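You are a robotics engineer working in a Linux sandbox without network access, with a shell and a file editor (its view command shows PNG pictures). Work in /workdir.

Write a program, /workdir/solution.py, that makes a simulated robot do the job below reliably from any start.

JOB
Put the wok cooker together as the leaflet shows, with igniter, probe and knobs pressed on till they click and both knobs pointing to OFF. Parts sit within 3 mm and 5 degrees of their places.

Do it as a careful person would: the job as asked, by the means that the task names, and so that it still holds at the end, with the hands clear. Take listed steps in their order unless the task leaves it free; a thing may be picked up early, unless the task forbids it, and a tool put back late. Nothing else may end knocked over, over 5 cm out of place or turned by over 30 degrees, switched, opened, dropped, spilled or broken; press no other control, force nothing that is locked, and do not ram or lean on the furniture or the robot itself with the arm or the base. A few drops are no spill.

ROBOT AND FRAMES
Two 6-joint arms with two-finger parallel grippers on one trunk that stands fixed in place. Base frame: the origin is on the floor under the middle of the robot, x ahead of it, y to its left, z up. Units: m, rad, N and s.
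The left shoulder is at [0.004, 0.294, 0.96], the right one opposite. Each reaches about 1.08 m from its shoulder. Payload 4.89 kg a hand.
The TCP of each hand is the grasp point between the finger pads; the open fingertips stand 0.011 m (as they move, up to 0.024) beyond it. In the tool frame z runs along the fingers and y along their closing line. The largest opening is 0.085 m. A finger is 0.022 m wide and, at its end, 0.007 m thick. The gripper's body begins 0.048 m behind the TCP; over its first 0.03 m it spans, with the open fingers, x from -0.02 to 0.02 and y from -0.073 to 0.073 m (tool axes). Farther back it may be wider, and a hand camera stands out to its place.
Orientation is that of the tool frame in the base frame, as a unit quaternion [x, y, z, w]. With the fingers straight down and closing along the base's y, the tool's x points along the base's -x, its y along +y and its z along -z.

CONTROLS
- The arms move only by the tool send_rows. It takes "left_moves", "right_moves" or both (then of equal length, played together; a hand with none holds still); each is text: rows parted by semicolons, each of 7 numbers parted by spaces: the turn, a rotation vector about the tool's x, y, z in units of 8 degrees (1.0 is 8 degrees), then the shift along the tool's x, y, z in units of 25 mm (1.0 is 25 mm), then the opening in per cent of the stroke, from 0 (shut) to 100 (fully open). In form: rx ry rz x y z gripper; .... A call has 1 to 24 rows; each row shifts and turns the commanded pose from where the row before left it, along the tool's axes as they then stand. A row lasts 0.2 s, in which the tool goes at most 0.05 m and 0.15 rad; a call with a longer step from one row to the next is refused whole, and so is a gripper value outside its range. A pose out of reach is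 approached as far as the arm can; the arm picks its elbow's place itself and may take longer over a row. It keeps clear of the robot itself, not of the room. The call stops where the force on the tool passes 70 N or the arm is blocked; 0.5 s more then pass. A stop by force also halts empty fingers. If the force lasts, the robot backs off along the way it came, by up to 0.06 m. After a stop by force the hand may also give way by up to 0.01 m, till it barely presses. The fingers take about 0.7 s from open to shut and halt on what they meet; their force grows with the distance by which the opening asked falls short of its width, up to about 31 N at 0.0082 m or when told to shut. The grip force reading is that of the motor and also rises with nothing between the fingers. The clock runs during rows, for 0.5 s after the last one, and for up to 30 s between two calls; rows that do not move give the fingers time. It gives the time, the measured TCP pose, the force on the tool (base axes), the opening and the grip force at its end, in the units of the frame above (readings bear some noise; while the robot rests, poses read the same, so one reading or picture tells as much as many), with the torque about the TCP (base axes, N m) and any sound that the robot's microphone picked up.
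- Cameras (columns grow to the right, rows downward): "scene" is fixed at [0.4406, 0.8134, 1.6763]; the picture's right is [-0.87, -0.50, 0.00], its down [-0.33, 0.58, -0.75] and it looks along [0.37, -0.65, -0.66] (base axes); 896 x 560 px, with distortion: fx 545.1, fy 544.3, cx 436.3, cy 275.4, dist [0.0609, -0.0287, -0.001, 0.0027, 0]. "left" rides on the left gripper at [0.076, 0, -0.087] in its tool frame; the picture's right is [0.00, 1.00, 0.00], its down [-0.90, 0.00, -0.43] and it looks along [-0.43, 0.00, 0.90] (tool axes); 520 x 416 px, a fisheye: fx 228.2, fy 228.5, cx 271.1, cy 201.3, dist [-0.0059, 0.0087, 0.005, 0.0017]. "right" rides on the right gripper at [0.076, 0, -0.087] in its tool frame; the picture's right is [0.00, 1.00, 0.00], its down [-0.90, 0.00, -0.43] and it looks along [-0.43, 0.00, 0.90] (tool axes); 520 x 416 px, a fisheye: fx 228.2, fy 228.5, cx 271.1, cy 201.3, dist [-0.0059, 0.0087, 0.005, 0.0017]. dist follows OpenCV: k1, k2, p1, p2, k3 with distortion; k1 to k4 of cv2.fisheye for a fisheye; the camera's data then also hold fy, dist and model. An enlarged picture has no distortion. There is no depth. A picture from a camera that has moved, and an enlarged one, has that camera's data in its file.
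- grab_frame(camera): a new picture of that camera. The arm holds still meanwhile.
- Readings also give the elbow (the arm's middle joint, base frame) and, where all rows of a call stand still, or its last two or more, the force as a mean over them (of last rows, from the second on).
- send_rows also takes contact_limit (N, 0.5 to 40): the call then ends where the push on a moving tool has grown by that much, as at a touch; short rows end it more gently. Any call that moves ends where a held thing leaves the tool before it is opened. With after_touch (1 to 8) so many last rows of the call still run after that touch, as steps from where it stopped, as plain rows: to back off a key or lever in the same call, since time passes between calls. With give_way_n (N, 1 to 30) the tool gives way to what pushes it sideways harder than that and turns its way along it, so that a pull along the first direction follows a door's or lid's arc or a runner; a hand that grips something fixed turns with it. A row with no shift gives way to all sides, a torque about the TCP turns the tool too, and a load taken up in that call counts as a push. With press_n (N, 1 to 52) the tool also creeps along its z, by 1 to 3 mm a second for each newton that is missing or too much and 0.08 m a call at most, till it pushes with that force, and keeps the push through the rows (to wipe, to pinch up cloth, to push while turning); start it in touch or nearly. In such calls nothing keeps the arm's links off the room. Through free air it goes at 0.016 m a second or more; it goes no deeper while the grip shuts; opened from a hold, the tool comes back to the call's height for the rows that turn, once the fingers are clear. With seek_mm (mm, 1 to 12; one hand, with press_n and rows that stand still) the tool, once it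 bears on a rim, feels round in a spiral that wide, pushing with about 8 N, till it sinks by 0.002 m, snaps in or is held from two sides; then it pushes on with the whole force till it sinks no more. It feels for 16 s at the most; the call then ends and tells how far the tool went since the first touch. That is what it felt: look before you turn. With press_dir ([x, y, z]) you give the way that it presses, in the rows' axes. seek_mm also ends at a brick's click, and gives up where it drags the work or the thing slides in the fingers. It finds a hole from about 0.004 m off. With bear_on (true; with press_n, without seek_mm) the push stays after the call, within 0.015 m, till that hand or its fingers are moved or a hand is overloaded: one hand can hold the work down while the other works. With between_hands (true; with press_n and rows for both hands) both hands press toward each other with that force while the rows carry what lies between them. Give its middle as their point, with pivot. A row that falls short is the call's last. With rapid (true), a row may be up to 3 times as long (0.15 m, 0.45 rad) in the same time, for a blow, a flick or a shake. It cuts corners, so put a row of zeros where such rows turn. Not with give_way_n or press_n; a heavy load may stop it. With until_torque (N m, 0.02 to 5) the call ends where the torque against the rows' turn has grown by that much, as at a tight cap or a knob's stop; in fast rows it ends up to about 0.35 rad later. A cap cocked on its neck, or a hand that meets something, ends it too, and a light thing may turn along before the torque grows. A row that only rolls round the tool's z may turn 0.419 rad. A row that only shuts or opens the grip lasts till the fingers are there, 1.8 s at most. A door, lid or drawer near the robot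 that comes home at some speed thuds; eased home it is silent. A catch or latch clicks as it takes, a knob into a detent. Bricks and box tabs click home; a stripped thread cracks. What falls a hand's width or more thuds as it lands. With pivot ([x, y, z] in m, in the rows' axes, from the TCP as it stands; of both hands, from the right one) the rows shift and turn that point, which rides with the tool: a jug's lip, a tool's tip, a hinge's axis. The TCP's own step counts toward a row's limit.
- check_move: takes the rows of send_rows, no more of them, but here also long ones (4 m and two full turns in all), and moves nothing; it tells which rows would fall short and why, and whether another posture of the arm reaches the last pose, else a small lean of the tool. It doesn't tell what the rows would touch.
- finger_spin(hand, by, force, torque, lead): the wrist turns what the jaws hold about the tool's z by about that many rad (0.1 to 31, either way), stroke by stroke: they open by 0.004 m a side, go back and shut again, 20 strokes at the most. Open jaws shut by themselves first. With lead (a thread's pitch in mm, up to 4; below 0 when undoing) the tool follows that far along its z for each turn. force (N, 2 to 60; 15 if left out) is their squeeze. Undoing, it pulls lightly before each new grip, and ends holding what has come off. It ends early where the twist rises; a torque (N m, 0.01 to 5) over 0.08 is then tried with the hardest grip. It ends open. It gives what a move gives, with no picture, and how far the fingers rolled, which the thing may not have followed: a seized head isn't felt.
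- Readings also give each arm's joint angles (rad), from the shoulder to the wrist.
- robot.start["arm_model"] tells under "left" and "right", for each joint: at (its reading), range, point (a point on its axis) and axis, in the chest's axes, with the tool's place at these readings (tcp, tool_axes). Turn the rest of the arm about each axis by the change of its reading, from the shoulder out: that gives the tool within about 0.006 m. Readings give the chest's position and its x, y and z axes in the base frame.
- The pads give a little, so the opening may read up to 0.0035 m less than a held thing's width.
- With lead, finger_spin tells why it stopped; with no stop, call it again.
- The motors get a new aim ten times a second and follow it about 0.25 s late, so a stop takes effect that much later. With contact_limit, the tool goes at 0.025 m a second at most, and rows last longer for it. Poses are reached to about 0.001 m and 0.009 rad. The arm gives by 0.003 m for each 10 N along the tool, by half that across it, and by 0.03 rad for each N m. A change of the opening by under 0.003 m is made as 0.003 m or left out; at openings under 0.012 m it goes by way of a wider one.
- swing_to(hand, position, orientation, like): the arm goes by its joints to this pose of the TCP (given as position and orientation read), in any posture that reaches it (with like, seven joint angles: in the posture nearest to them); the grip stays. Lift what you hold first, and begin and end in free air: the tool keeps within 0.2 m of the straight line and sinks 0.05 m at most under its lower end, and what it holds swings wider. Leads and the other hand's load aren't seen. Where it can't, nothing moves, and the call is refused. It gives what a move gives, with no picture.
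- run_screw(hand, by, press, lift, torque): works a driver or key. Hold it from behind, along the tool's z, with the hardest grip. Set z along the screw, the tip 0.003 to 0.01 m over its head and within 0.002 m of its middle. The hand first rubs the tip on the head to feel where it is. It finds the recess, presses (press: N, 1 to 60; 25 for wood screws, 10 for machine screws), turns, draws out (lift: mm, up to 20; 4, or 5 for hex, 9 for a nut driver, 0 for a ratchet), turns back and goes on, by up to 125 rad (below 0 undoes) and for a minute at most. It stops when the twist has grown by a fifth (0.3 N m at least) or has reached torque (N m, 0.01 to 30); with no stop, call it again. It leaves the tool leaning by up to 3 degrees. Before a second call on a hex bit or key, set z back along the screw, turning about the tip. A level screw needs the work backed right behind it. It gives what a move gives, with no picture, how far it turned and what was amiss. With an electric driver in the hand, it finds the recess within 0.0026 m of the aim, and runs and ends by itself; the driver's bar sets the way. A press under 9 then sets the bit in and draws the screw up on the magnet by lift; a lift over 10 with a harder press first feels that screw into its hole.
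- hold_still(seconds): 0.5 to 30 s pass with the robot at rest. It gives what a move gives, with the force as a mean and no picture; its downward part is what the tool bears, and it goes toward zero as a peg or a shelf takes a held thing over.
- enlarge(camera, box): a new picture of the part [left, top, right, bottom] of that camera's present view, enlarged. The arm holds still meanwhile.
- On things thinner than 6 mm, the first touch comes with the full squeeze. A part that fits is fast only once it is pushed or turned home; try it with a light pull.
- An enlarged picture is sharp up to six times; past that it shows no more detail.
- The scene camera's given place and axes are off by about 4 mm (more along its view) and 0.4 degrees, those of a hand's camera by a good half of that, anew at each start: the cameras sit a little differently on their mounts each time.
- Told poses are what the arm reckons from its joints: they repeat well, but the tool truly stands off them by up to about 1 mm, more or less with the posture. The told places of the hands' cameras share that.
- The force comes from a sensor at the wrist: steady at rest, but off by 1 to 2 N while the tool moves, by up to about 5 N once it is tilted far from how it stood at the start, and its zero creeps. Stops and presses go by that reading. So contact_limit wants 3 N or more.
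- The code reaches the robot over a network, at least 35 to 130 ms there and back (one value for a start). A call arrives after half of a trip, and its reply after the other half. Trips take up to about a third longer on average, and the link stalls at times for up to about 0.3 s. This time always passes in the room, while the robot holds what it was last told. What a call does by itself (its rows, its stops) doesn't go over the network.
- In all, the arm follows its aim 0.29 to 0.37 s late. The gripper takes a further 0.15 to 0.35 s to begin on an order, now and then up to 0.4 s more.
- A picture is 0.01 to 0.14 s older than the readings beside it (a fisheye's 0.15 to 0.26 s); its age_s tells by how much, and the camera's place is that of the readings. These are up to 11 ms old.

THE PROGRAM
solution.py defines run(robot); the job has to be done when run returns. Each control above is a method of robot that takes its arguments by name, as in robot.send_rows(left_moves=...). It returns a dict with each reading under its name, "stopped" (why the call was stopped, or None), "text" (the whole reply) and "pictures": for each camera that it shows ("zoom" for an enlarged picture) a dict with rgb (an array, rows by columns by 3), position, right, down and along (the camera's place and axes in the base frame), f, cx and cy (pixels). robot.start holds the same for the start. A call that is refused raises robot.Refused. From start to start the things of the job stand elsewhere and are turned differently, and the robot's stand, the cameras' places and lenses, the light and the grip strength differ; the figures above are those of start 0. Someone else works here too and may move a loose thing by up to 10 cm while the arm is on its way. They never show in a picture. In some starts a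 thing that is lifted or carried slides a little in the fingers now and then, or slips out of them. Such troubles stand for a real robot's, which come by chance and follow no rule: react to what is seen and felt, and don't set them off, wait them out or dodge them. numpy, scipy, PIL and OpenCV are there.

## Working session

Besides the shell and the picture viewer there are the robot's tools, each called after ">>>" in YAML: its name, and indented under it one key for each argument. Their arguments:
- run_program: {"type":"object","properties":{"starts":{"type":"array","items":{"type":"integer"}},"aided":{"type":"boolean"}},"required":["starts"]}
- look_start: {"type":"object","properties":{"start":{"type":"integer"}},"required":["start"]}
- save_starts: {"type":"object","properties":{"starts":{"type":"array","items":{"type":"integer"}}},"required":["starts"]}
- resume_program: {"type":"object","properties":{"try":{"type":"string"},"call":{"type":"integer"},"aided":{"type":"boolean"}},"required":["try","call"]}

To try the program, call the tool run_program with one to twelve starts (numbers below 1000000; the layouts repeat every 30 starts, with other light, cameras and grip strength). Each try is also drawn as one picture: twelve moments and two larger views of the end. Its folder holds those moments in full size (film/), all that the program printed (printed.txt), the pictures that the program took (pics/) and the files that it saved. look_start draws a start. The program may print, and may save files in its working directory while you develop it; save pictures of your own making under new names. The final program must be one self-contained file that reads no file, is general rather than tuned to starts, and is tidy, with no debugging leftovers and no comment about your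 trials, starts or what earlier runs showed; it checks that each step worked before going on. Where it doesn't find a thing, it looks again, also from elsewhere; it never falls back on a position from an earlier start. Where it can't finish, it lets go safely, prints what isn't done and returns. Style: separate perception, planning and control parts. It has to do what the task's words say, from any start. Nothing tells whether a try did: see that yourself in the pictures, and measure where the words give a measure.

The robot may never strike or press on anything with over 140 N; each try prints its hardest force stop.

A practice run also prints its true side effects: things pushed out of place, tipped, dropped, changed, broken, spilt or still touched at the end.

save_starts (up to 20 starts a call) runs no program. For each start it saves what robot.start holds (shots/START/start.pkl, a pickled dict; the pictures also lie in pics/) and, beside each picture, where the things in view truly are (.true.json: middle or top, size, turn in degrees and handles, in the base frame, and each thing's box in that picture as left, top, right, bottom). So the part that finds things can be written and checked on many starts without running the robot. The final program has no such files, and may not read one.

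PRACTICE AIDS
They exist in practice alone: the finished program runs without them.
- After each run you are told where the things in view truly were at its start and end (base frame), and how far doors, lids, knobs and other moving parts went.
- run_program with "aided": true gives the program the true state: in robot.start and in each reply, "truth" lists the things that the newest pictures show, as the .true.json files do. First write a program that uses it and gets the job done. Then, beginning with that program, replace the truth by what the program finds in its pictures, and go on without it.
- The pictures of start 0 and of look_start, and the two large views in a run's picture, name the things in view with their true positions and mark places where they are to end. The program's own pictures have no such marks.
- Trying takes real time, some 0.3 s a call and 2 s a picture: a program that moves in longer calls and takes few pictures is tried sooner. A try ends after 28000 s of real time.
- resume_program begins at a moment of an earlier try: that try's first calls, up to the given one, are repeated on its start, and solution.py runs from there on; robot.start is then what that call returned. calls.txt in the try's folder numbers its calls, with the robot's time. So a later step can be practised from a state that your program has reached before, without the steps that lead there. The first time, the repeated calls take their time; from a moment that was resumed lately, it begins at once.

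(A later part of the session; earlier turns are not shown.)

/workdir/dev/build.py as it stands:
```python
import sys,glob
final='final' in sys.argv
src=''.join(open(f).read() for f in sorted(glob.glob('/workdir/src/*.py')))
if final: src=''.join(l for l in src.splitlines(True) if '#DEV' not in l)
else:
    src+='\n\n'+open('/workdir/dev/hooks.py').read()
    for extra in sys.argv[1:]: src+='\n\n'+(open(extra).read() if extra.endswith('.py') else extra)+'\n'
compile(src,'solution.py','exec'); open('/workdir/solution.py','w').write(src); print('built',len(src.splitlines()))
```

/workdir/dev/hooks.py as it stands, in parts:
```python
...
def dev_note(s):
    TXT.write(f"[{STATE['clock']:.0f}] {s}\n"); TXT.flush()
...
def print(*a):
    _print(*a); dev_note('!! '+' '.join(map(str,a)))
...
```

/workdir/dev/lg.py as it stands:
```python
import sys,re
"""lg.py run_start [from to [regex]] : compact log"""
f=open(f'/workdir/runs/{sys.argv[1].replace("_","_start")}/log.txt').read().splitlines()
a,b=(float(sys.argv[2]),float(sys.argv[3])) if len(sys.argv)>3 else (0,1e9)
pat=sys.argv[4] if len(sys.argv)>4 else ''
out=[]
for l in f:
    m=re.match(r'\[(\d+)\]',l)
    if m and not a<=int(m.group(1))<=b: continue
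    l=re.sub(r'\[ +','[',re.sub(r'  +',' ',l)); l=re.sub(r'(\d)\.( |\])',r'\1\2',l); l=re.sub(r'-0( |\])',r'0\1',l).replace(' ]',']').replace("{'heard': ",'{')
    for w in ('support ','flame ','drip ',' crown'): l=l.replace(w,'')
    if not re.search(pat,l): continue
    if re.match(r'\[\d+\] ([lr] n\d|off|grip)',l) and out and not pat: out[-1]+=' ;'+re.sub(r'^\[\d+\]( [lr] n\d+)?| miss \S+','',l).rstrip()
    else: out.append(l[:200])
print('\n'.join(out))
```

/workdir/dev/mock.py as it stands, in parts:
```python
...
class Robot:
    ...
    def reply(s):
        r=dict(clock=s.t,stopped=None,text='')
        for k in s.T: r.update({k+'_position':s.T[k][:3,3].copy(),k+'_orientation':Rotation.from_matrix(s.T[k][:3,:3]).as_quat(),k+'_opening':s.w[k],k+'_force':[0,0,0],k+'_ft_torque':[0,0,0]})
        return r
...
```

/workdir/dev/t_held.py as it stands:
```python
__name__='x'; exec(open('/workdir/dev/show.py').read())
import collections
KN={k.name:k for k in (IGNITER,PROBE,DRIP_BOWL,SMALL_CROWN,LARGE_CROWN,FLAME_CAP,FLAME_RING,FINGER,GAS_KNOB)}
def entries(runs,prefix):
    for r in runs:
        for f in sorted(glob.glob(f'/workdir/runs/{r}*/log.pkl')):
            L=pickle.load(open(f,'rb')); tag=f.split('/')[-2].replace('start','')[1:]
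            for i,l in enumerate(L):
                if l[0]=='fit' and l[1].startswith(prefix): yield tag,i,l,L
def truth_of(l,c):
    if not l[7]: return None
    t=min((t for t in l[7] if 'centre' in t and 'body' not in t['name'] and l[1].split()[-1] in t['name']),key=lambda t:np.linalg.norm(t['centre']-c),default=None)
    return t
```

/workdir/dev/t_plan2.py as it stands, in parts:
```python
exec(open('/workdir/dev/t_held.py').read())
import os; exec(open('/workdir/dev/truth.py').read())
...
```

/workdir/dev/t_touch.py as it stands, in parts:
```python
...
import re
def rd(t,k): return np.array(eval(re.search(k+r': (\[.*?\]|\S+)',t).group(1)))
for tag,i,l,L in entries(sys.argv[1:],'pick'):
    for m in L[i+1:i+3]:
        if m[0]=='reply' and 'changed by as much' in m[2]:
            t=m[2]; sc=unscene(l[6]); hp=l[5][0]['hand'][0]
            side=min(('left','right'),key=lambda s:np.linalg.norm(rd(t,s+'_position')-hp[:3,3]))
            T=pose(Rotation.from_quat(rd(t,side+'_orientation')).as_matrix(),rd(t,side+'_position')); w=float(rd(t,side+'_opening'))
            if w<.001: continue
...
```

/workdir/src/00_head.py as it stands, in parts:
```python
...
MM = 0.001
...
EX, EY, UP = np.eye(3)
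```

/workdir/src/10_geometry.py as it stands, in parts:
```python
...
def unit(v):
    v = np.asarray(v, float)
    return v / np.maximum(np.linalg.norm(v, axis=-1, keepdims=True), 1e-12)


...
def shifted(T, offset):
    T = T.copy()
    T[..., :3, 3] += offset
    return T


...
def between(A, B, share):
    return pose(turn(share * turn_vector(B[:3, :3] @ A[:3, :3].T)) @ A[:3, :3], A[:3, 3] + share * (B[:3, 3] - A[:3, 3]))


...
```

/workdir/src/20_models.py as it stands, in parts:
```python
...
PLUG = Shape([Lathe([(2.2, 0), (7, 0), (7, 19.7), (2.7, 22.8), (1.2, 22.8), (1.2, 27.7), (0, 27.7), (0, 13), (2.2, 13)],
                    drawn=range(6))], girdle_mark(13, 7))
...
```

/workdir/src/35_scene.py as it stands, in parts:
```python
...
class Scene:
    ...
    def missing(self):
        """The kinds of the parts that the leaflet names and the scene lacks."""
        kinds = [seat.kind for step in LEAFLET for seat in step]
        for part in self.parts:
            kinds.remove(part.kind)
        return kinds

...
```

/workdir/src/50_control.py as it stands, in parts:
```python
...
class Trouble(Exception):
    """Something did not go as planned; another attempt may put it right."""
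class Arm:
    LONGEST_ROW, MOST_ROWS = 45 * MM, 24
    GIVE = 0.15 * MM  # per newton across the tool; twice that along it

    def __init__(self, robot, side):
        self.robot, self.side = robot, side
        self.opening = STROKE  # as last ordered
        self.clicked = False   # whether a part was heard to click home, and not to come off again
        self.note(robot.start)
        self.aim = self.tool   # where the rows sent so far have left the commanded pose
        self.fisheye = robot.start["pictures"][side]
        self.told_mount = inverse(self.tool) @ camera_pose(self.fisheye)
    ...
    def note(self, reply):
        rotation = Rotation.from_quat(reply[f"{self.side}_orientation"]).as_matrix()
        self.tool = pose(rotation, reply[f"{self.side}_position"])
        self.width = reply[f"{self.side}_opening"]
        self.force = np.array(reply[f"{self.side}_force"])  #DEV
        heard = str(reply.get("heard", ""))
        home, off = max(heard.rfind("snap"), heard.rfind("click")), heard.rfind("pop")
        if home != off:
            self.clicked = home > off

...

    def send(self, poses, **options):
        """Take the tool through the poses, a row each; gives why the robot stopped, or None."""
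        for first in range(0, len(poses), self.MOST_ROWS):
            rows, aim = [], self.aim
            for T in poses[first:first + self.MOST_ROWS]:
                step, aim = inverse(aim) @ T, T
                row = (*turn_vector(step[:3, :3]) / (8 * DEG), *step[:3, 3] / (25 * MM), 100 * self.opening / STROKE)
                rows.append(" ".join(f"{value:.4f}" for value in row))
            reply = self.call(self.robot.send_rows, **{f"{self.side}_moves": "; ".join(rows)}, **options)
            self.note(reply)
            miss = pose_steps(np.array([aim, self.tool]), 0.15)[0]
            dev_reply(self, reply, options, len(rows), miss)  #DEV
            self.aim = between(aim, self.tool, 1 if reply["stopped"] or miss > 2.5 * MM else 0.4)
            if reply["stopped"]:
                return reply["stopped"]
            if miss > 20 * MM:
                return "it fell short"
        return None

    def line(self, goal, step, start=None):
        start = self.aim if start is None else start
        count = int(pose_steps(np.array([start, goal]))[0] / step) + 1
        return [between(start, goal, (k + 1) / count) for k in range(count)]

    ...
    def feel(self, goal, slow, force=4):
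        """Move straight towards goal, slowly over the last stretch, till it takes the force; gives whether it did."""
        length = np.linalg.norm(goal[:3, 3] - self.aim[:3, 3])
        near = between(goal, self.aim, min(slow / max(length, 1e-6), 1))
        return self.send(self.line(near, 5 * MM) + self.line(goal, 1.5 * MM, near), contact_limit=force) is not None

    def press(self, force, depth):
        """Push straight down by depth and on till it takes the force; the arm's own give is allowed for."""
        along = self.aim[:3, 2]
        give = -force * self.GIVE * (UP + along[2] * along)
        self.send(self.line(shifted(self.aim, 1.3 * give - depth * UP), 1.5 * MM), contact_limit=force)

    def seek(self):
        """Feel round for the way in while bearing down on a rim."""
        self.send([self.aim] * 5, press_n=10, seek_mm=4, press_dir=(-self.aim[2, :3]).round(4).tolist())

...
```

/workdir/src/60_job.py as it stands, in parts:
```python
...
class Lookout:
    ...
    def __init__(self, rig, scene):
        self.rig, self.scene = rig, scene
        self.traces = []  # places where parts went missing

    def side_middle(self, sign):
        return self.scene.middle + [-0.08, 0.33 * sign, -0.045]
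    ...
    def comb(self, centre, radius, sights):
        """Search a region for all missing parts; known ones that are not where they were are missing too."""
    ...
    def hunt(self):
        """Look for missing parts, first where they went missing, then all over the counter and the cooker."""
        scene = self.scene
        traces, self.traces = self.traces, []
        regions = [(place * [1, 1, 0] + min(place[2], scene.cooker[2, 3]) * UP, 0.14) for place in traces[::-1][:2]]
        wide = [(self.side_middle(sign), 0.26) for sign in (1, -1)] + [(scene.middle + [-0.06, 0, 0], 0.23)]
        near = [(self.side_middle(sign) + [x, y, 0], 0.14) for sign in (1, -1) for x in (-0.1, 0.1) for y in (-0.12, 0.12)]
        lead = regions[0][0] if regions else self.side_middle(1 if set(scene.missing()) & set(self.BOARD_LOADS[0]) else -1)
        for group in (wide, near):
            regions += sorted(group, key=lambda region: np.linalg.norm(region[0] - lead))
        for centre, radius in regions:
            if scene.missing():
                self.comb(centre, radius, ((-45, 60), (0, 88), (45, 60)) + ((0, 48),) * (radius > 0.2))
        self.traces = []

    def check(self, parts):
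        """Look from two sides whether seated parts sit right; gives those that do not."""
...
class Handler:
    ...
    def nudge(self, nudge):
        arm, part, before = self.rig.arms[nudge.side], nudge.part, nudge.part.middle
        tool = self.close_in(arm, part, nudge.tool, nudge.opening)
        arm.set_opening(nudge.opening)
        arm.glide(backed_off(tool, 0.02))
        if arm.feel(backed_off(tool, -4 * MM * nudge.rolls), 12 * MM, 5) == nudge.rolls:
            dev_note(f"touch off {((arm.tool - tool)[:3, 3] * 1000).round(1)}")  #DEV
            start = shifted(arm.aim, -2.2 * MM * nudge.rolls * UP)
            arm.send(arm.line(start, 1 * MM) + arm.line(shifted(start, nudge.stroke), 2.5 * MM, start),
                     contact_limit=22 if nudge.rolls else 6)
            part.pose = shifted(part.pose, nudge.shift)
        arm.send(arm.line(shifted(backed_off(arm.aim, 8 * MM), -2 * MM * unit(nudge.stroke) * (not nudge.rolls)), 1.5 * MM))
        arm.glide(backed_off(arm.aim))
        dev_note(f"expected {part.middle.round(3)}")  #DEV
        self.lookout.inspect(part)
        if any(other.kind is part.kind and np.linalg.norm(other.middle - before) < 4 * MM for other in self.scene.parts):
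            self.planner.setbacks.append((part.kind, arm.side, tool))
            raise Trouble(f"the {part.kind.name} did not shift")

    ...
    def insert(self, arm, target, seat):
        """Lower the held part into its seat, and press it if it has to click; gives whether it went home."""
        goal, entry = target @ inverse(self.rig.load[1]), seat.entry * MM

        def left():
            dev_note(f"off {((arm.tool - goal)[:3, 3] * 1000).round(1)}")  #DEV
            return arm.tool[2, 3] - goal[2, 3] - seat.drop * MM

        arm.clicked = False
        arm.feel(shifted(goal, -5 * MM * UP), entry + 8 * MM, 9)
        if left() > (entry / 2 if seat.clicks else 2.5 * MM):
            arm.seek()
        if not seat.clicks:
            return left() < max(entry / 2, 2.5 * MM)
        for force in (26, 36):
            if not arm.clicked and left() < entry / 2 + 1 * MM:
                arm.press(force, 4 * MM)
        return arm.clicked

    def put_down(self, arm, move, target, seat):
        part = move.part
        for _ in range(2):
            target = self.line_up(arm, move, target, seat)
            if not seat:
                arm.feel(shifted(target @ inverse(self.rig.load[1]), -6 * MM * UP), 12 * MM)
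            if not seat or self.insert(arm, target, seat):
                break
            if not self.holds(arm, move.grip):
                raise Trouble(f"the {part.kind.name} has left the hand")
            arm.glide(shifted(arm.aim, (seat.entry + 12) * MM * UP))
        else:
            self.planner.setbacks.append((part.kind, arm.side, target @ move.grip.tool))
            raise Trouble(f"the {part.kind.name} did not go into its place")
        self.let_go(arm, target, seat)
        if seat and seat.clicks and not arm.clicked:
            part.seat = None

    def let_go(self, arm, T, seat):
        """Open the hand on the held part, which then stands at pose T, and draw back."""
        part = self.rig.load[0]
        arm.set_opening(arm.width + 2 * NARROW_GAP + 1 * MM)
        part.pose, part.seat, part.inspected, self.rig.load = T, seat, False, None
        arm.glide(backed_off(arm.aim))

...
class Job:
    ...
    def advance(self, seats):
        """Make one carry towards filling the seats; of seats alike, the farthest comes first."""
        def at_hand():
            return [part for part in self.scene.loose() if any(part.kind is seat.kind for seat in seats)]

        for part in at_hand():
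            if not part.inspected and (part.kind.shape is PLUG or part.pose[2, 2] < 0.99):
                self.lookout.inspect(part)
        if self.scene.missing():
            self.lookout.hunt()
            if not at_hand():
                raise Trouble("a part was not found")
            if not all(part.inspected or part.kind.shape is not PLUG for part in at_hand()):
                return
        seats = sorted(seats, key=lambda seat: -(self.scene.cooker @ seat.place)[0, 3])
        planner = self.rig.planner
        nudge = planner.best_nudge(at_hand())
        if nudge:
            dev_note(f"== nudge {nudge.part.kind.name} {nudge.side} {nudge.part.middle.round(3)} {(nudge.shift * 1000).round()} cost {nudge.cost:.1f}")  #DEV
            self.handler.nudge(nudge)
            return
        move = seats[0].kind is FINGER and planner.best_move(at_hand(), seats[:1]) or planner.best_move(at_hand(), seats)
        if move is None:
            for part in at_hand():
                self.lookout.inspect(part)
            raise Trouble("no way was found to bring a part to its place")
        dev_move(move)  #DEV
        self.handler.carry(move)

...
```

```bash
cd /workdir && python3 dev/lg.py 012_6 70 330 | cut -c1-230; echo; python3 dev/lg.py 012_17 0 600 '!!|miss [1-9][0-9]|grip 3|== bowl' | cut -c1-160; echo;  python3 dev/lg.py 012_11 215 330| cut -c1-230; python3 dev/lg.py 012_4 0 700 '!!|==|left the' | cut -c1-100
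```

```text
[77] #27 inspect: igniter 1.37 [0.614 0.345 0.907] t90
[77] == nudge probe left [0.606 0.368 0.907] [-7 4 0] cost 0.0
[85] #29 pick probe: c0.63 s0.55 n125 mv[0.1 0.4 -0.1] tn[-0.2 0.1 0.6] | [0.1 -1 0] t88 ; 5 F[1 0 1] w0.0 touch
[91] touch off [0.4 -0.6 -0.1] ; 22 F[0 -1 5] w0.0
[97] expected [0.599 0.372 0.907]
[104] #39 inspect: probe 1.54 [0.602 0.37 0.907] t90
[104] == probe >> left cost 4.5 tilt 0/0 gap 3 grip 27
[108] #41 pick probe: c0.73 s0.61 n122 mv[0 0.3 0.2] tn[-0.2 0.2 -0.5] | [0.7 -0.4 -0.4] t90 ; grip 27.7 reads 27.9
[121] #47 held probe: c0.88 s0.83 n98 mv[0.1 0.4 0] tn[0 0.2 -0.3] | [-1.1 0.8 -0.5] t91 ; 4 F[0 0 1] w27.9 touch
[135] #55 inspect: probe 1.39 [0.665 0.527 0.92] t90
[135] == probe left cost 1.0 tilt 45/45 gap 7 grip 15
[140] #57 pick probe: c0.39 s0.40 n141 mv[-0.4 0.6 -0.2] tn[0 -0.1 0.2] | [0 0.6 -0.6] t90 ; grip 14.0 reads 13.7
[152] #63 held probe: c0.77 s0.71 n87 mv[0.2 0.1 -0.1] tn[-0.2 0 0.1] | [0.2 0.3 0.1] t0
[152] #64 assembly: c0.67 s0.66 n830 mv[0.9 0.1 0.8] tn[0.1 0.2 -0.1] | [0.2 0.3 1] t0 ; 9 F[0 1 2] w13.7 touch ; off [-0.1 0.3 5.7] ; off [-0.1 0.3 5.7] ; 26 F[-8 3 18] w13.7 ; off [0.5 0.3 4.8] ; 36 F[-13 4 35] w13.7 ; F[-14 2 -
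[168] #71 held probe: c0.77 s0.73 n70 mv[6.1 0.1 1.5] tn[0 4.9 0] | [0.3 0.9 0] t96 ; 4 F[1 -2 1] w13.7 touch
[176] !! Trouble: the left arm stopped on its way: it fell short.
[183] #79 inspect: probe 1.26 [0.666 0.527 0.919] t90
[183] == probe left cost 2.5 tilt 45/45 gap 7 grip 15
[187] #81 pick probe: c0.40 s0.39 n141 mv[0.1 0.3 0.2] tn[0 0 0.1] | [0.1 0.1 -0.5] t90 ; grip 14.0 reads 13.7
[199] #87 held probe: c0.76 s0.73 n85 mv[0.2 0.1 0.1] tn[-0.1 0 0] | [0.7 0.6 0.3] t0
[199] #88 assembly: c0.66 s0.66 n836 mv[1 0.2 1] tn[0.1 0.2 0] | [0.2 0.3 0.7] t0 ; 9 F[0 0 2] w13.7 touch ; off [0 0.2 5.2] ; off [0 0.2 5.2] ; 26 F[-8 3 19] w13.7 ; off [0.7 0.3 4.4] ; 36 F[-15 3 35] w13.7 ; F[-15 2 -2] w13.7 ; 
[215] #95 held probe: c0.82 s0.75 n69 mv[5.9 0.1 1.3] tn[0 4 -0.1] | [-0.1 0.5 -0.6] t95 ; 4 F[1 -1 0] w13.7 touch
[223] !! Trouble: the left arm stopped on its way: it fell short.
[230] #103 inspect: probe 1.31 [0.665 0.526 0.92] t90
[230] == probe left cost 3.4 tilt 46/45 gap 7 grip 14
[239] #106 pick probe: c0.62 s0.49 n138 mv[2.3 0.8 -1.1] tn[0 -0.2 0.3] | [-2.4 0.2 0.5] t90 ; 4 F[1 -2 -1] w28.3 touch
[254] #113 inspect: probe 1.28 [0.666 0.526 0.919] t90
[254] !! Trouble: the fingers met something at the probe.
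[254] == probe >> left cost 3.6 tilt 0/0 gap 7 grip 7
[259] #115 pick probe: c0.41 s0.42 n146 mv[-1.3 0.8 0.3] tn[0 -0.4 0.1] | [0.1 0.6 0.1] t90 ; grip 14.0 reads 13.7
[270] #121 held probe: c0.78 s0.75 n69 mv[0.8 0 -0.3] tn[0 1.3 0] | [-0.3 0.5 0.7] t91 ; 4 F[1 0 1] w13.7 touch
[283] #129 inspect: probe 1.12 [0.669 0.383 0.919] t90
[283] == probe left cost 1.0 tilt 45/45 gap 7 grip 15
[287] #131 pick probe: c0.41 s0.40 n141 mv[0.1 0 0] tn[0 0 0.1] | [0.6 0.7 -0.4] t90 ; grip 14.0 reads 13.7
[299] #137 held probe: c0.79 s0.72 n85 mv[0.1 0.1 0.3] tn[0 -0.3 0] | [0.6 0.1 0.8] t0
[299] #138 assembly: c0.67 s0.66 n834 mv[1.3 0.2 0.7] tn[0.1 0.2 0] | [-0.1 0.3 1.1] t0 ; 9 F[0 0 2] w13.7 touch ; off [-0.3 0.4 5.7] ; off [-0.3 0.4 5.7] ; 26 F[-6 0 19] w13.7 ; off [0.6 0.1 4.6] ; 36 F[-15 3 35] w13.7 ; F[-15 2 
[316] #145 held probe: c0.81 s0.77 n69 mv[6 0 0.9] tn[0 3.5 -0.1] | [0.1 0.6 0] t95 ; 4 F[1 -2 1] w13.7 touch
[324] !! Trouble: the left arm stopped on its way: it fell short.

[112] r n16 9 miss 17.1 F[0 2 1] w13.5 touch 
[158] l n10 36 miss 12.7 F[-21 3 40] w13.5 {'snap'}
[162] l n4 miss 21.3 F[-2 -1 1] w20.8 
[162] !! Trouble: the left arm stopped on its way: it fell short.
[167] == bowl left cost 0.4 tilt 0/0 gap 7 grip 0
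[178] grip 3.8 reads 0.0
[189] !! Trouble: the grip on the bowl failed.
[189] == bowl left cost 0.4 tilt 0/0 gap 7 grip 0
[198] grip 3.8 reads 2.0
[253] grip 38.0 reads 38.0
[307] grip 39.0 reads 38.9
[380] l n14 9 miss 12.9 F[-2 2 0] w11.9 touch 
[503] l n10 26 miss 12.5 F[0 1 1] w13.9 touch {'snap'}
[536] r n10 26 miss 12.3 F[1 -3 25] w13.9 {'snap'}
[539] r n4 miss 12.7 F[0 0 0] w20.5 
[561] !! The cooker is assembled.

[219] grip 38.0 reads 38.0 ; F[0 0 -1] w26.4 stopped in row 4 (left hand): the held thing left the tool; the commanded pose is now the measured one {'thud'}
[222] !! Trouble: the left arm stopped on its way: stopped in row 4 (left hand): the held thing left the tool; the commanded pose is now the measured one.
[231] #103 comb: 
[243] #108 comb: 
[258] #113 comb: 
[277] #119 comb: 
[292] #124 comb: 
[300] #128 comb: 
[311] #132 comb: 
[320] #136 comb: 
[329] #140 comb: 
[68] == probe left cost 1.0 tilt 45/45 gap 7 grip 15
[96] == nudge igniter left [0.64 0.17 0.908] [-75 0 0] cost 0.1
[127] == nudge igniter left [0.6 0.166 0.907] [-60 -1 0] cost 0.1
[156] == igniter left cost 0.5 tilt 15/15 gap 3 grip 21
[169] !! Trouble: the igniter is not as it was seen.
[169] == nudge igniter left [0.591 0.164 0.908] [-45 2 0] cost 0.1
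[201] == igniter >> left cost 4.8 tilt 30/30 gap 3 grip 3
[231] == igniter left cost 0.9 tilt 55/35 gap 7 grip 17
[282] == bowl left cost 0.4 tilt 0/0 gap 7 grip 0
[324] == grey left cost 0.0 tilt 8/0 gap 7 grip 1
[348] == brass left cost 0.1 tilt 0/0 gap 7 grip 1
[359] l n4 miss 0.2 F[0 0 0] w23.2 stopped in row 4 (left hand): the held thing left the tool; the c
[361] !! Trouble: the left arm stopped on its way: stopped in row 4 (left hand): the held thing left
[369] == brass left cost 0.1 tilt 0/0 gap 7 grip 1
[402] == ring right cost 0.0 tilt 0/0 gap 7 grip 0
[431] == cap right cost 0.7 tilt 12/12 gap 7 grip 3
[463] == finger right cost 0.6 tilt 25/25 gap 7 grip 16
[490] == finger right cost 0.5 tilt 25/25 gap 7 grip 16
[518] == finger right cost 0.2 tilt 0/0 gap 7 grip 12
[547] == finger right cost 0.2 tilt 0/0 gap 7 grip 12
[583] == knob right cost 0.0 tilt 0/0 gap 7 grip 0
[611] == knob left cost 0.0 tilt 0/0 gap 7 grip 0
[661] !! The cooker is assembled.
```

```bash
cd /workdir && python3 dev/lg.py 012_4 96 202 | cut -c1-200; python3 dev/lg.py 012_17 162 200 | cut -c1-200; cat > dev/t_press.py <<'E'
exec(open('/workdir/dev/t_held.py').read())
import re
def rd(t,k): return np.array(eval(re.search(k+r': (\[.*?\]|\S+)',t).group(1)))
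for tag,i,l,L in entries(sys.argv[1:],'assembly'):
    if L[i-1][2] not in('PLUG','KNOB'): continue
    hp=l[5][0]['hand'][0]; out=[]; p0=None
    for m in L[i+2:i+5]:
        if m[0]!='reply': break
        t=m[2]; side=min(('left','right'),key=lambda s:np.linalg.norm(rd(t,s+'_position')-hp[:3,3]))
        R=Rotation.from_quat(rd(t,side+'_orientation')).as_matrix(); a=R[:,2]; h=unit(a*[1,1,0]); B=np.array([h,np.cross(UP,h),UP])
        p=rd(t,side+'_position'); p0=p if p0 is None else p0
        if rd(t,side+'_opening')>.017: break
        out.append(f"d{(B@(p-p0)*1000).round(1)} F{(B@rd(t,side+'_force')).round().astype(int)}"+' SNAP'*('snap' in t)+' stop'*('changed by' in t))
    if -a[2]<.9: print(tag,L[i-1][2][0],f'{np.degrees(np.arccos(-a[2])):.0f} cam{R[2,0]:.1f}',re.sub(r'\[ +','[',re.sub(' +',' ',' | '.join(out[1:]))))
E
python3 dev/t_press.py 009 010 012
```

```text
[96] l n4 miss 7.0 F[3 -1 2] w20.8 
[96] == nudge igniter left [0.64 0.17 0.908] [-75 0 0] cost 0.1
[105] #39 pick igniter: c0.71 s0.56 n148 mv[0.3 0.1 -0.2] tn[0 -0.3 0] | [-0.4 -0.1 -0.8] t88 ; 5 F[-1 -1 -3] w85.2
[111] touch off [0.1 -0.3 -0.2] ; 6 F[-1 -1 -3] w85.2 touch
[120] expected [0.565 0.17 0.908]
[127] #49 inspect: igniter 1.52 [0.6 0.166 0.907] t90
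[127] == nudge igniter left [0.6 0.166 0.907] [-60 -1 0] cost 0.1
[138] #51 pick igniter: c0.79 s0.65 n148 mv[0 0.3 0.5] tn[0 -0.5 0.5] | [0.4 0.3 -0.9] t90 ; 5 F[0 -1 -2] w85.2
[143] touch off [0.1 -0.3 -1] ; 6 F[-1 -1 -2] w85.2 touch
[150] expected [0.54 0.166 0.908]
[156] #61 inspect: igniter 0.85 [0.582 0.166 0.915] t0
[156] == igniter left cost 0.5 tilt 15/15 gap 3 grip 21
[162] #63 pick igniter: c0.16 s0.15 n142 mv[1.7 -4.5 0.1] tn[0 0.1 -0.7] | [7.6 3.7 -8.5] t90
[169] #67 inspect: igniter 1.46 [0.591 0.164 0.908] t90
[169] !! Trouble: the igniter is not as it was seen.
[169] == nudge igniter left [0.591 0.164 0.908] [-45 2 0] cost 0.1
[180] #69 pick igniter: c0.79 s0.65 n146 mv[0.5 1.2 0.3] tn[-0.1 -0.5 0.4] | [-0.4 0.2 -0.8] t90 ; 5 F[-1 -1 -3] w85.2
[185] touch off [0.4 -0.2 0.1] ; 6 F[-1 -1 -3] w85.2
[194] expected [0.546 0.167 0.908]
[201] #79 inspect: igniter 1.45 [0.582 0.161 0.907] t90
[201] == igniter >> left cost 4.8 tilt 30/30 gap 3 grip 3
[162] l n4 miss 21.3 F[-2 -1 1] w20.8 
[162] !! Trouble: the left arm stopped on its way: it fell short.
[167] #64 cooker check: c0.00 s0.00 n0 mv[0 0 0] tn[0 0 0] | [0.3 -0.2 1.3] t0
[167] #65 check igniter: c0.79 s0.62 n281 mv[0.1 0 0.3] tn[0.2 -0.1 0] | [-0.7 -0.7 1.2] t0
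[167] #66 check probe: c0.80 s0.73 n284 mv[-0.1 0 0.3] tn[-0.6 -0.7 0.1] | [-0.4 -0.7 1.3] t1
[167] == bowl left cost 0.4 tilt 0/0 gap 7 grip 0
[172] #68 pick bowl: c0.65 s0.66 n473 mv[0.3 -0.1 0.1] tn[0.1 0 0] | [0.1 0.6 1.4] t0 ; grip 3.8 reads 0.0
[189] #77 inspect: bowl 1.13 [0.625 0.595 0.919] t0
[189] !! Trouble: the grip on the bowl failed.
[189] == bowl left cost 0.4 tilt 0/0 gap 7 grip 0
[192] #79 pick bowl: c0.63 s0.66 n472 mv[0 -0.5 -0.1] tn[0 0 0] | [-0.3 0.5 1.4] t0 ; grip 3.8 reads 2.0
09_1 P 46 cam-0.7 d[0.1 0.2 -4.7] F[-2 2 12] SNAP
09_1 P 46 cam-0.7 d[0.1 0.1 -1.9] F[-7 2 21] SNAP
09_19 P 46 cam-0.7 d[0.4 0.2 -0.8] F[-6 1 14] | d[0.8 -0.1 -7. ] F[-10 2 26] SNAP
09_19 P 46 cam-0.7 d[0.2 0.1 -1.6] F[-7 -1 14] SNAP
09_4 P 45 cam-0.7 d[0.7 0.1 -4.7] F[-3 0 15] SNAP
10_13 P 48 cam-0.7 d[-0.8 -0.5 -10. ] F[2 0 4] | d[-0.9 -0.3 -11.7] F[-7 0 20] SNAP
10_13 P 35 cam0.6 d[-0. 0.1 -4.2] F[-2 0 16] SNAP
10_14 P 46 cam-0.7 d[-0.1 -0.4 -1.9] F[-13 -3 20] SNAP
10_14 P 45 cam0.7 d[0.2 0. -3.9] F[-1 -3 15] SNAP
10_27 P 47 cam0.7 d[0.1 0.6 -9.3] F[1 1 4] | d[-0. 0.6 -10.6] F[-3 5 24] SNAP
10_27 P 55 cam0.8 d[-0.1 -0.2 -4.4] F[-4 4 13] SNAP
10_6 P 45 cam0.7 d[0.9 -0. -4.4] F[-8 3 12] SNAP
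12_11 P 47 cam0.7 d[-2.1 -0.7 -11.1] F[-1 -1 0] | d[-2.5 -0.3 -12.6] F[-4 1 19] SNAP
12_11 P 46 cam-0.7 d[-0.2 -0.3 -4.2] F[-11 -1 12] SNAP
12_17 P 38 cam0.6 d[0.9 -0. -8.9] F[3 -1 0] | d[1.1 -0.2 -13.3] F[-3 2 14] SNAP
12_17 P 46 cam-0.7 d[-0.2 0.1 -3.1] F[-11 -1 18] | d[0.6 0.1 -5.2] F[-21 -1 40] SNAP
12_4 P 45 cam-0.7 d[0.7 0.3 -4.7] F[-1 0 13] SNAP
12_4 P 38 cam-0.6 d[-1.6 -0.4 -10.4] F[12 8 5] | d[-2.6 -0.4 -12.8] F[5 6 22] SNAP
12_6 P 46 cam-0.7 d[0.6 -0. -0.9] F[-8 3 18] | d[1.8 -0. -7. ] F[-13 4 35]
12_6 P 46 cam-0.7 d[0.7 0.1 -0.8] F[-8 3 19] | d[1.7 -0.1 -6.6] F[-15 3 35]
12_6 P 46 cam-0.7 d[0.9 -0.3 -1.1] F[-6 0 19] | d[2.1 -0.2 -6.7] F[-15 3 35]
12_6 P 46 cam-0.7 d[0.5 -0.4 -1.1] F[-6 4 18] | d[1.7 -0.5 -6.5] F[-13 4 33]
12_6 P 46 cam-0.7 d[0.6 0.2 -0.6] F[-7 1 20] | d[1.8 -0.2 -6.4] F[-13 1 35]
12_6 P 46 cam-0.7 d[0.8 0.2 -2.1] F[-5 2 19] | d[1. -0.2 -6.2] F[-15 4 36]
12_6 P 45 cam-0.7 d[0.3 -0.1 -4.5] F[-5 3 14] SNAP
```

```bash
cd /workdir && python3 - <<'E'
p='src/50_control.py'; s=open(p).read()
s=s.replace('''    GIVE = 0.15 * MM  # per newton across the tool; twice that along it
''','''    GIVE = 0.15 * MM  # by how much the hand yields sideways for each newton
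''')
s=s.replace('''_force"])  #DEV''','''_force"])''')
s=s.replace('''    def send(self, poses, **options):
        """Take the tool through the poses, a row each; gives why the robot stopped, or None."""''','''    def send(self, poses, loaded=False, **options):
        """Take the tool through the poses, a row each; gives why the robot stopped, or None.

        What a free hand misses its aim by is made up for in the next rows; a loaded one is bound to miss it.
        """''')
s=s.replace('''            self.aim = between(aim, self.tool, 1 if reply["stopped"] or miss > 2.5 * MM else 0.4)
            if reply["stopped"]:
                return reply["stopped"]
''','''            if reply["stopped"]:
                self.aim = self.tool
                return reply["stopped"]
            self.aim = aim if loaded else between(aim, self.tool, 1 if miss > 2.5 * MM else 0.4)
''')
s=s.replace('''            if miss > 20 * MM:
''','''            if miss > 20 * MM:
                self.aim = self.tool
''')
s=s.replace("self.line(goal, 1.5 * MM, near), contact_limit=force)","self.line(goal, 1.5 * MM, near), True, contact_limit=force)")
old=s[s.index("    def press(self"):s.index("    def seek")]
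new='''    def press(self, force, floor, unloaded):
        """Push down in steps, easing any sideways load, till a click, the force (over the unloaded reading) or a height."""
        for step in (3.5, *8 * [1.8]):
            load = self.force - unloaded
            if self.clicked or load[2] > force or self.tool[2, 3] < floor:
                break
            self.send(self.line(shifted(self.aim, load * [1, 1, 0] * self.GIVE - step * MM * UP), 2 * MM), True)
            dev_note(f"off press {(self.force - unloaded).round()} z{(self.tool[2, 3] - floor) * 1000:.1f}")  #DEV
        self.send([self.tool], True)

'''
s=s.replace(old,new); open(p,'w').write(s)

p='src/60_job.py'; s=open(p).read()
old=s[s.index("        arm.clicked = False\n        arm.feel"):s.index("    def put_down")]
new='''        arm.clicked, unloaded = False, arm.force
        arm.feel(shifted(goal, -5 * MM * UP), entry + 8 * MM, 9)
        if left() > (entry / 2 + 1 * MM if seat.clicks else 2.5 * MM):
            arm.seek()
        if left() > max(entry / 2 + seat.clicks * 1.5 * MM, 2.5 * MM):
            return False
        if seat.clicks:
            arm.press(34, goal[2, 3] - 2.5 * MM, unloaded)
            if not arm.clicked:
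                self.planner.setbacks.append((seat.kind, arm.side, goal))
                self.let_go(arm, shifted(target, 4 * MM * UP), None)
                raise Trouble(f"the {seat.kind.name} did not click")
        return True

'''
s=s.replace(old,new)
s=s.replace('''        """Lower the held part into its seat, and press it if it has to click; gives whether it went home."""''','''        """Lower the held part into its seat, and press it if it has to click; gives whether it found the way in."""''')
s=s.replace("arm.send(arm.line(start, 1 * MM) + arm.line(shifted(start, nudge.stroke), 2.5 * MM, start),\n                     contact_limit=22 if nudge.rolls else 6)","arm.send(arm.line(start, 1 * MM) + arm.line(shifted(start, nudge.stroke), 2.5 * MM, start), True,\n                     contact_limit=22 if nudge.rolls else 12)")
s=s.replace('''        self.traces = []  # places where parts went missing
''','''        self.traces = []  # places where parts went missing
        self.hunts_in_vain = 0
''')
s=s.replace('''                self.comb(centre, radius, ((-45, 60), (0, 88), (45, 60)) + ((0, 48),) * (radius > 0.2))
        self.traces = []
''','''                self.comb(centre, radius, ((-45, 60), (0, 88), (45, 60)) + ((0, 48),) * (radius > 0.2))
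        self.traces = []
        self.hunts_in_vain += bool(scene.missing())
''')
s=s.replace("        if self.scene.missing():\n            self.lookout.hunt()\n            if not at_hand():\n                raise Trouble(\"a part was not found\")\n            if not all(part.inspected or part.kind.shape is not PLUG for part in at_hand()):\n                return\n","""        if self.scene.missing() and self.lookout.hunts_in_vain < 3:
            self.lookout.hunt()
            return
        if not at_hand():
            raise Trouble("a part was not found")
""")
open(p,'w').write(s)
E
python3 dev/build.py; python3 dev/mock.py 6 | tail -3; grep -n "seek\|sank" runs/01[02]*/log.txt | cut -c1-150 | head; python3 - <<'E'
import pickle
L=pickle.load(open('/workdir/runs/012_start17/log.pkl','rb'))
t=[l[2] for l in L if l[0]=='reply' and 'sank' in l[2]][0]; print([x for x in t.split('\n') if not x.startswith(('left_','right_','chest'))])
E
```

```text
built 2377
Trouble: the flame probe did not click.
Not done: igniter, flame probe, drip bowl, brass crown, grey crown, flame cap, flame ring, support finger, support finger, support finger, support finger, knob, knob.
clock 481 real 10 cpu 11
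runs/010_start13/log.txt:19:[119]    l n5 seek miss 10.0 F[ 2. -0.  4.] w13.6 sank 
runs/010_start13/log.txt:111:[434]    r n5 seek miss 6.2 F[ 1.  0. -1.] w12.0 sank 
runs/010_start13/log.txt:165:[638]    r n5 seek miss 11.1 F[-1. -0.  2.] w36.0 sank 
runs/010_start27/log.txt:13:[85]    l n5 seek miss 9.3 F[-0.  1.  4.] w13.9 sank 
runs/010_start27/log.txt:116:[415]    r n5 seek miss 5.8 F[-12.  -8.   7.] w29.5  
runs/012_start11/log.txt:13:[102]    l n5 seek miss 11.3 F[ 0. -1.  0.] w14.1 sank 
runs/012_start17/log.txt:14:[117]    r n5 seek miss 9.0 F[0. 3. 0.] w13.5 sank 
runs/012_start17/log.txt:102:[384]    l n5 seek miss 6.6 F[-0.  0. -1.] w11.9 sank 
runs/012_start4/log.txt:55:[270]    l n5 seek miss 10.5 F[14. -6.  5.] w13.6  
['clock: 116.9', "right joints allow a turn about the tool's z of: [1.396, -4.538]", 'the right tool went since the first touch: [-0.0002, 0.001, -0.009]', 'stopped in row 5 (right hand): it sank and bears again, or is held from two sides; the commanded pose is now the measured one']
```

```bash
cd /workdir; ls; ls src dev; wc -l src/*.py
```

```text
dev
pics
runs
shots
solution.py
src
start0
dev:
base0.py
build.py
d2.sh
dims.py
env.py
fit_body.py
fit_body2.py
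he_world.pkl
hooks.py
joint.py
lg.py
mk_scenes.py
mock.py
mont.py
scenes
show.py
stats.py
survey_script.py
t_ck.py
t_detect.py
t_diag.py
t_dir.py
t_held.py
t_ign.py
t_plan.py
t_plan2.py
t_press.py
t_slide.py
t_sock.py
t_sock2.py
t_survey.py
t_touch.py
top.py
truth.py

src:
00_head.py
10_geometry.py
20_models.py
25_colours.py
27_kinds.py
30_edges.py
35_scene.py
37_tracking.py
40_planning.py
50_control.py
60_job.py
    20 src/00_head.py
   333 src/10_geometry.py
   106 src/20_models.py
    46 src/25_colours.py
   131 src/27_kinds.py
   234 src/30_edges.py
   374 src/35_scene.py
    92 src/37_tracking.py
   422 src/40_planning.py
   166 src/50_control.py
   393 src/60_job.py
  2317 total
```

```bash
cd /workdir; cat src/50_control.py
```

```text
# ======================================================================================
# Control: one arm with its gripper and camera, and the pair of them
# ======================================================================================

class Trouble(Exception):
    """Something did not go as planned; another attempt may put it right."""


class Arm:
    LONGEST_ROW, MOST_ROWS = 45 * MM, 24
    GIVE = 0.15 * MM  # by how much the hand yields sideways for each newton

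    def __init__(self, robot, side):
        self.robot, self.side = robot, side
        self.opening = STROKE  # as last ordered
        self.clicked = False   # whether a part was heard to click home, and not to come off again
        self.note(robot.start)
        self.aim = self.tool   # where the rows sent so far have left the commanded pose
        self.fisheye = robot.start["pictures"][side]
        self.told_mount = inverse(self.tool) @ camera_pose(self.fisheye)
        self.mount = None

    def note(self, reply):
        rotation = Rotation.from_quat(reply[f"{self.side}_orientation"]).as_matrix()
        self.tool = pose(rotation, reply[f"{self.side}_position"])
        self.width = reply[f"{self.side}_opening"]
        self.force = np.array(reply[f"{self.side}_force"])
        heard = str(reply.get("heard", ""))
        home, off = max(heard.rfind("snap"), heard.rfind("click")), heard.rfind("pop")
        if home != off:
            self.clicked = home > off

    def call(self, control, **arguments):
        try:
            return control(**arguments)
        except self.robot.Refused as refusal:
            raise Trouble(f"the robot refused a call: {refusal}") from refusal

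    def send(self, poses, loaded=False, **options):
        """Take the tool through the poses, a row each; gives why the robot stopped, or None.

        What a free hand misses its aim by is made up for in the next rows; a loaded one is bound to miss it.
        """
        for first in range(0, len(poses), self.MOST_ROWS):
            rows, aim = [], self.aim
            for T in poses[first:first + self.MOST_ROWS]:
                step, aim = inverse(aim) @ T, T
                row = (*turn_vector(step[:3, :3]) / (8 * DEG), *step[:3, 3] / (25 * MM), 100 * self.opening / STROKE)
                rows.append(" ".join(f"{value:.4f}" for value in row))
            reply = self.call(self.robot.send_rows, **{f"{self.side}_moves": "; ".join(rows)}, **options)
            self.note(reply)
            miss = pose_steps(np.array([aim, self.tool]), 0.15)[0]
            dev_reply(self, reply, options, len(rows), miss)  #DEV
            if reply["stopped"]:
                self.aim = self.tool
                return reply["stopped"]
            self.aim = aim if loaded else between(aim, self.tool, 1 if miss > 2.5 * MM else 0.4)
            if miss > 20 * MM:
                self.aim = self.tool
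                return "it fell short"
        return None

    def line(self, goal, step, start=None):
        start = self.aim if start is None else start
        count = int(pose_steps(np.array([start, goal]))[0] / step) + 1
        return [between(start, goal, (k + 1) / count) for k in range(count)]

    def follow(self, path):
        """Move through free air along closely spaced poses, gently at both ends."""
        way = np.append(0, np.cumsum(pose_steps(path) + 1e-9))
        for count in itertools.count(1):
            rows = np.arange(1, count + 1)
            steps = np.minimum(np.minimum(rows * 0.018, rows[::-1] * 0.012), self.LONGEST_ROW)
            if steps.sum() >= way[-1]:
                break
        places = np.interp(np.cumsum(steps) * way[-1] / steps.sum(), way, np.arange(len(path)))
        poses = [between(path[int(p)], path[min(int(p) + 1, len(path) - 1)], p % 1) for p in places]
        stopped = self.send(poses + poses[-1:])
        if stopped:
            raise Trouble(f"the {self.side} arm stopped on its way: {stopped}")

    def glide(self, goal):
        self.follow(np.array([self.aim] + self.line(goal, 0.01)))

    def feel(self, goal, slow, force=4):
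        """Move straight towards goal, slowly over the last stretch, till it takes the force; gives whether it did."""
        length = np.linalg.norm(goal[:3, 3] - self.aim[:3, 3])
        near = between(goal, self.aim, min(slow / max(length, 1e-6), 1))
        return self.send(self.line(near, 5 * MM) + self.line(goal, 1.5 * MM, near), True, contact_limit=force) is not None

    def press(self, force, floor, unloaded):
        """Push down in steps, easing any sideways load, till a click, the force (over the unloaded reading) or a height."""
        for step in (3.5, *8 * [1.8]):
            load = self.force - unloaded
            if self.clicked or load[2] > force or self.tool[2, 3] < floor:
                break
            self.send(self.line(shifted(self.aim, load * [1, 1, 0] * self.GIVE - step * MM * UP), 2 * MM), True)
            dev_note(f"off press {(self.force - unloaded).round()} z{(self.tool[2, 3] - floor) * 1000:.1f}")  #DEV
        self.send([self.tool], True)

    def seek(self):
        """Feel round for the way in while bearing down on a rim."""
        self.send([self.aim] * 5, press_n=10, seek_mm=4, press_dir=(-self.aim[2, :3]).round(4).tolist())

    def set_opening(self, opening):
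        self.opening = float(np.clip(opening, 0, STROKE))
        self.send([self.aim])

    def enlarged(self, box):
        box = np.clip(box, 0, np.tile(self.fisheye["rgb"].shape[1::-1], 2)).round().astype(int).tolist()
        reply = self.call(self.robot.enlarge, camera=self.side, box=box)
        dev_truth(reply)  #DEV
        return reply["pictures"]["zoom"]

    def calibrate(self):
        """Find the camera's true place on the hand from its open fingers; gives whether it is known."""
        if self.mount is None:
            self.mount = calibrate_mount(self.enlarged([150, 190, 392, 330]), self.told_mount)
        return self.mount is not None

    def look(self, point, radius):
        """An enlarged view of what lies within radius of a point."""
        sight = apply(inverse(self.tool @ self.told_mount), point)
        distance, f = np.linalg.norm(sight), self.fisheye["f"]
        centre = (self.fisheye["cx"], self.fisheye["cy"]) + f * angle_between(sight, UP) * unit(sight[:2])
        half = max(f * np.arctan(radius / distance), 44)
        picture = self.enlarged(np.concatenate([centre - half, centre + half]))
        self.tool = camera_pose(picture) @ inverse(self.told_mount)
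        mount = self.told_mount if self.mount is None else self.mount
        return View(picture, self.tool @ mount, (self.tool, self.width), distance)


class Rig:
    """Both arms at the counter. One at a time is out over it; the other waits at its side."""

    def __init__(self, arms, planner):
        self.arms, self.planner = arms, planner
        self.active = None
        self.load = None  # (part, its pose in the tool frame) while the active hand holds one

    def travel(self, arm, goal):
        if self.active not in (None, arm):
            self.park(self.active)
        self.active = arm
        arm.follow(self.planner.path(arm.side, arm.aim, goal, max(arm.opening, arm.width), self.load))

    def park(self, arm):
        sign = self.planner.kinematics[arm.side].sign
        self.travel(arm, pose(DOWN, [0.42, 0.48 * sign, self.planner.scene.counter + 0.33]))
        self.active = None

    def nearest_arm(self, point):
        return min(self.arms.values(), key=lambda arm: np.linalg.norm(point - self.planner.kinematics[arm.side].base)
                   - 0.15 * (arm is self.active))

    def views_of(self, point, radius, distance, sights):
        """Views of a place by the empty hand, one for each (azimuth, elevation) that it can take up."""
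        arm, views = self.nearest_arm(point), []
        for azimuth, elevation in sights:
            tool = self.planner.viewpoint(arm.side, arm.aim, point, azimuth, elevation, distance)
            if tool is not None:
                arm.opening = STROKE
                self.travel(arm, tool)
                if arm.calibrate():
                    views.append(arm.look(point, radius))
        return views
```

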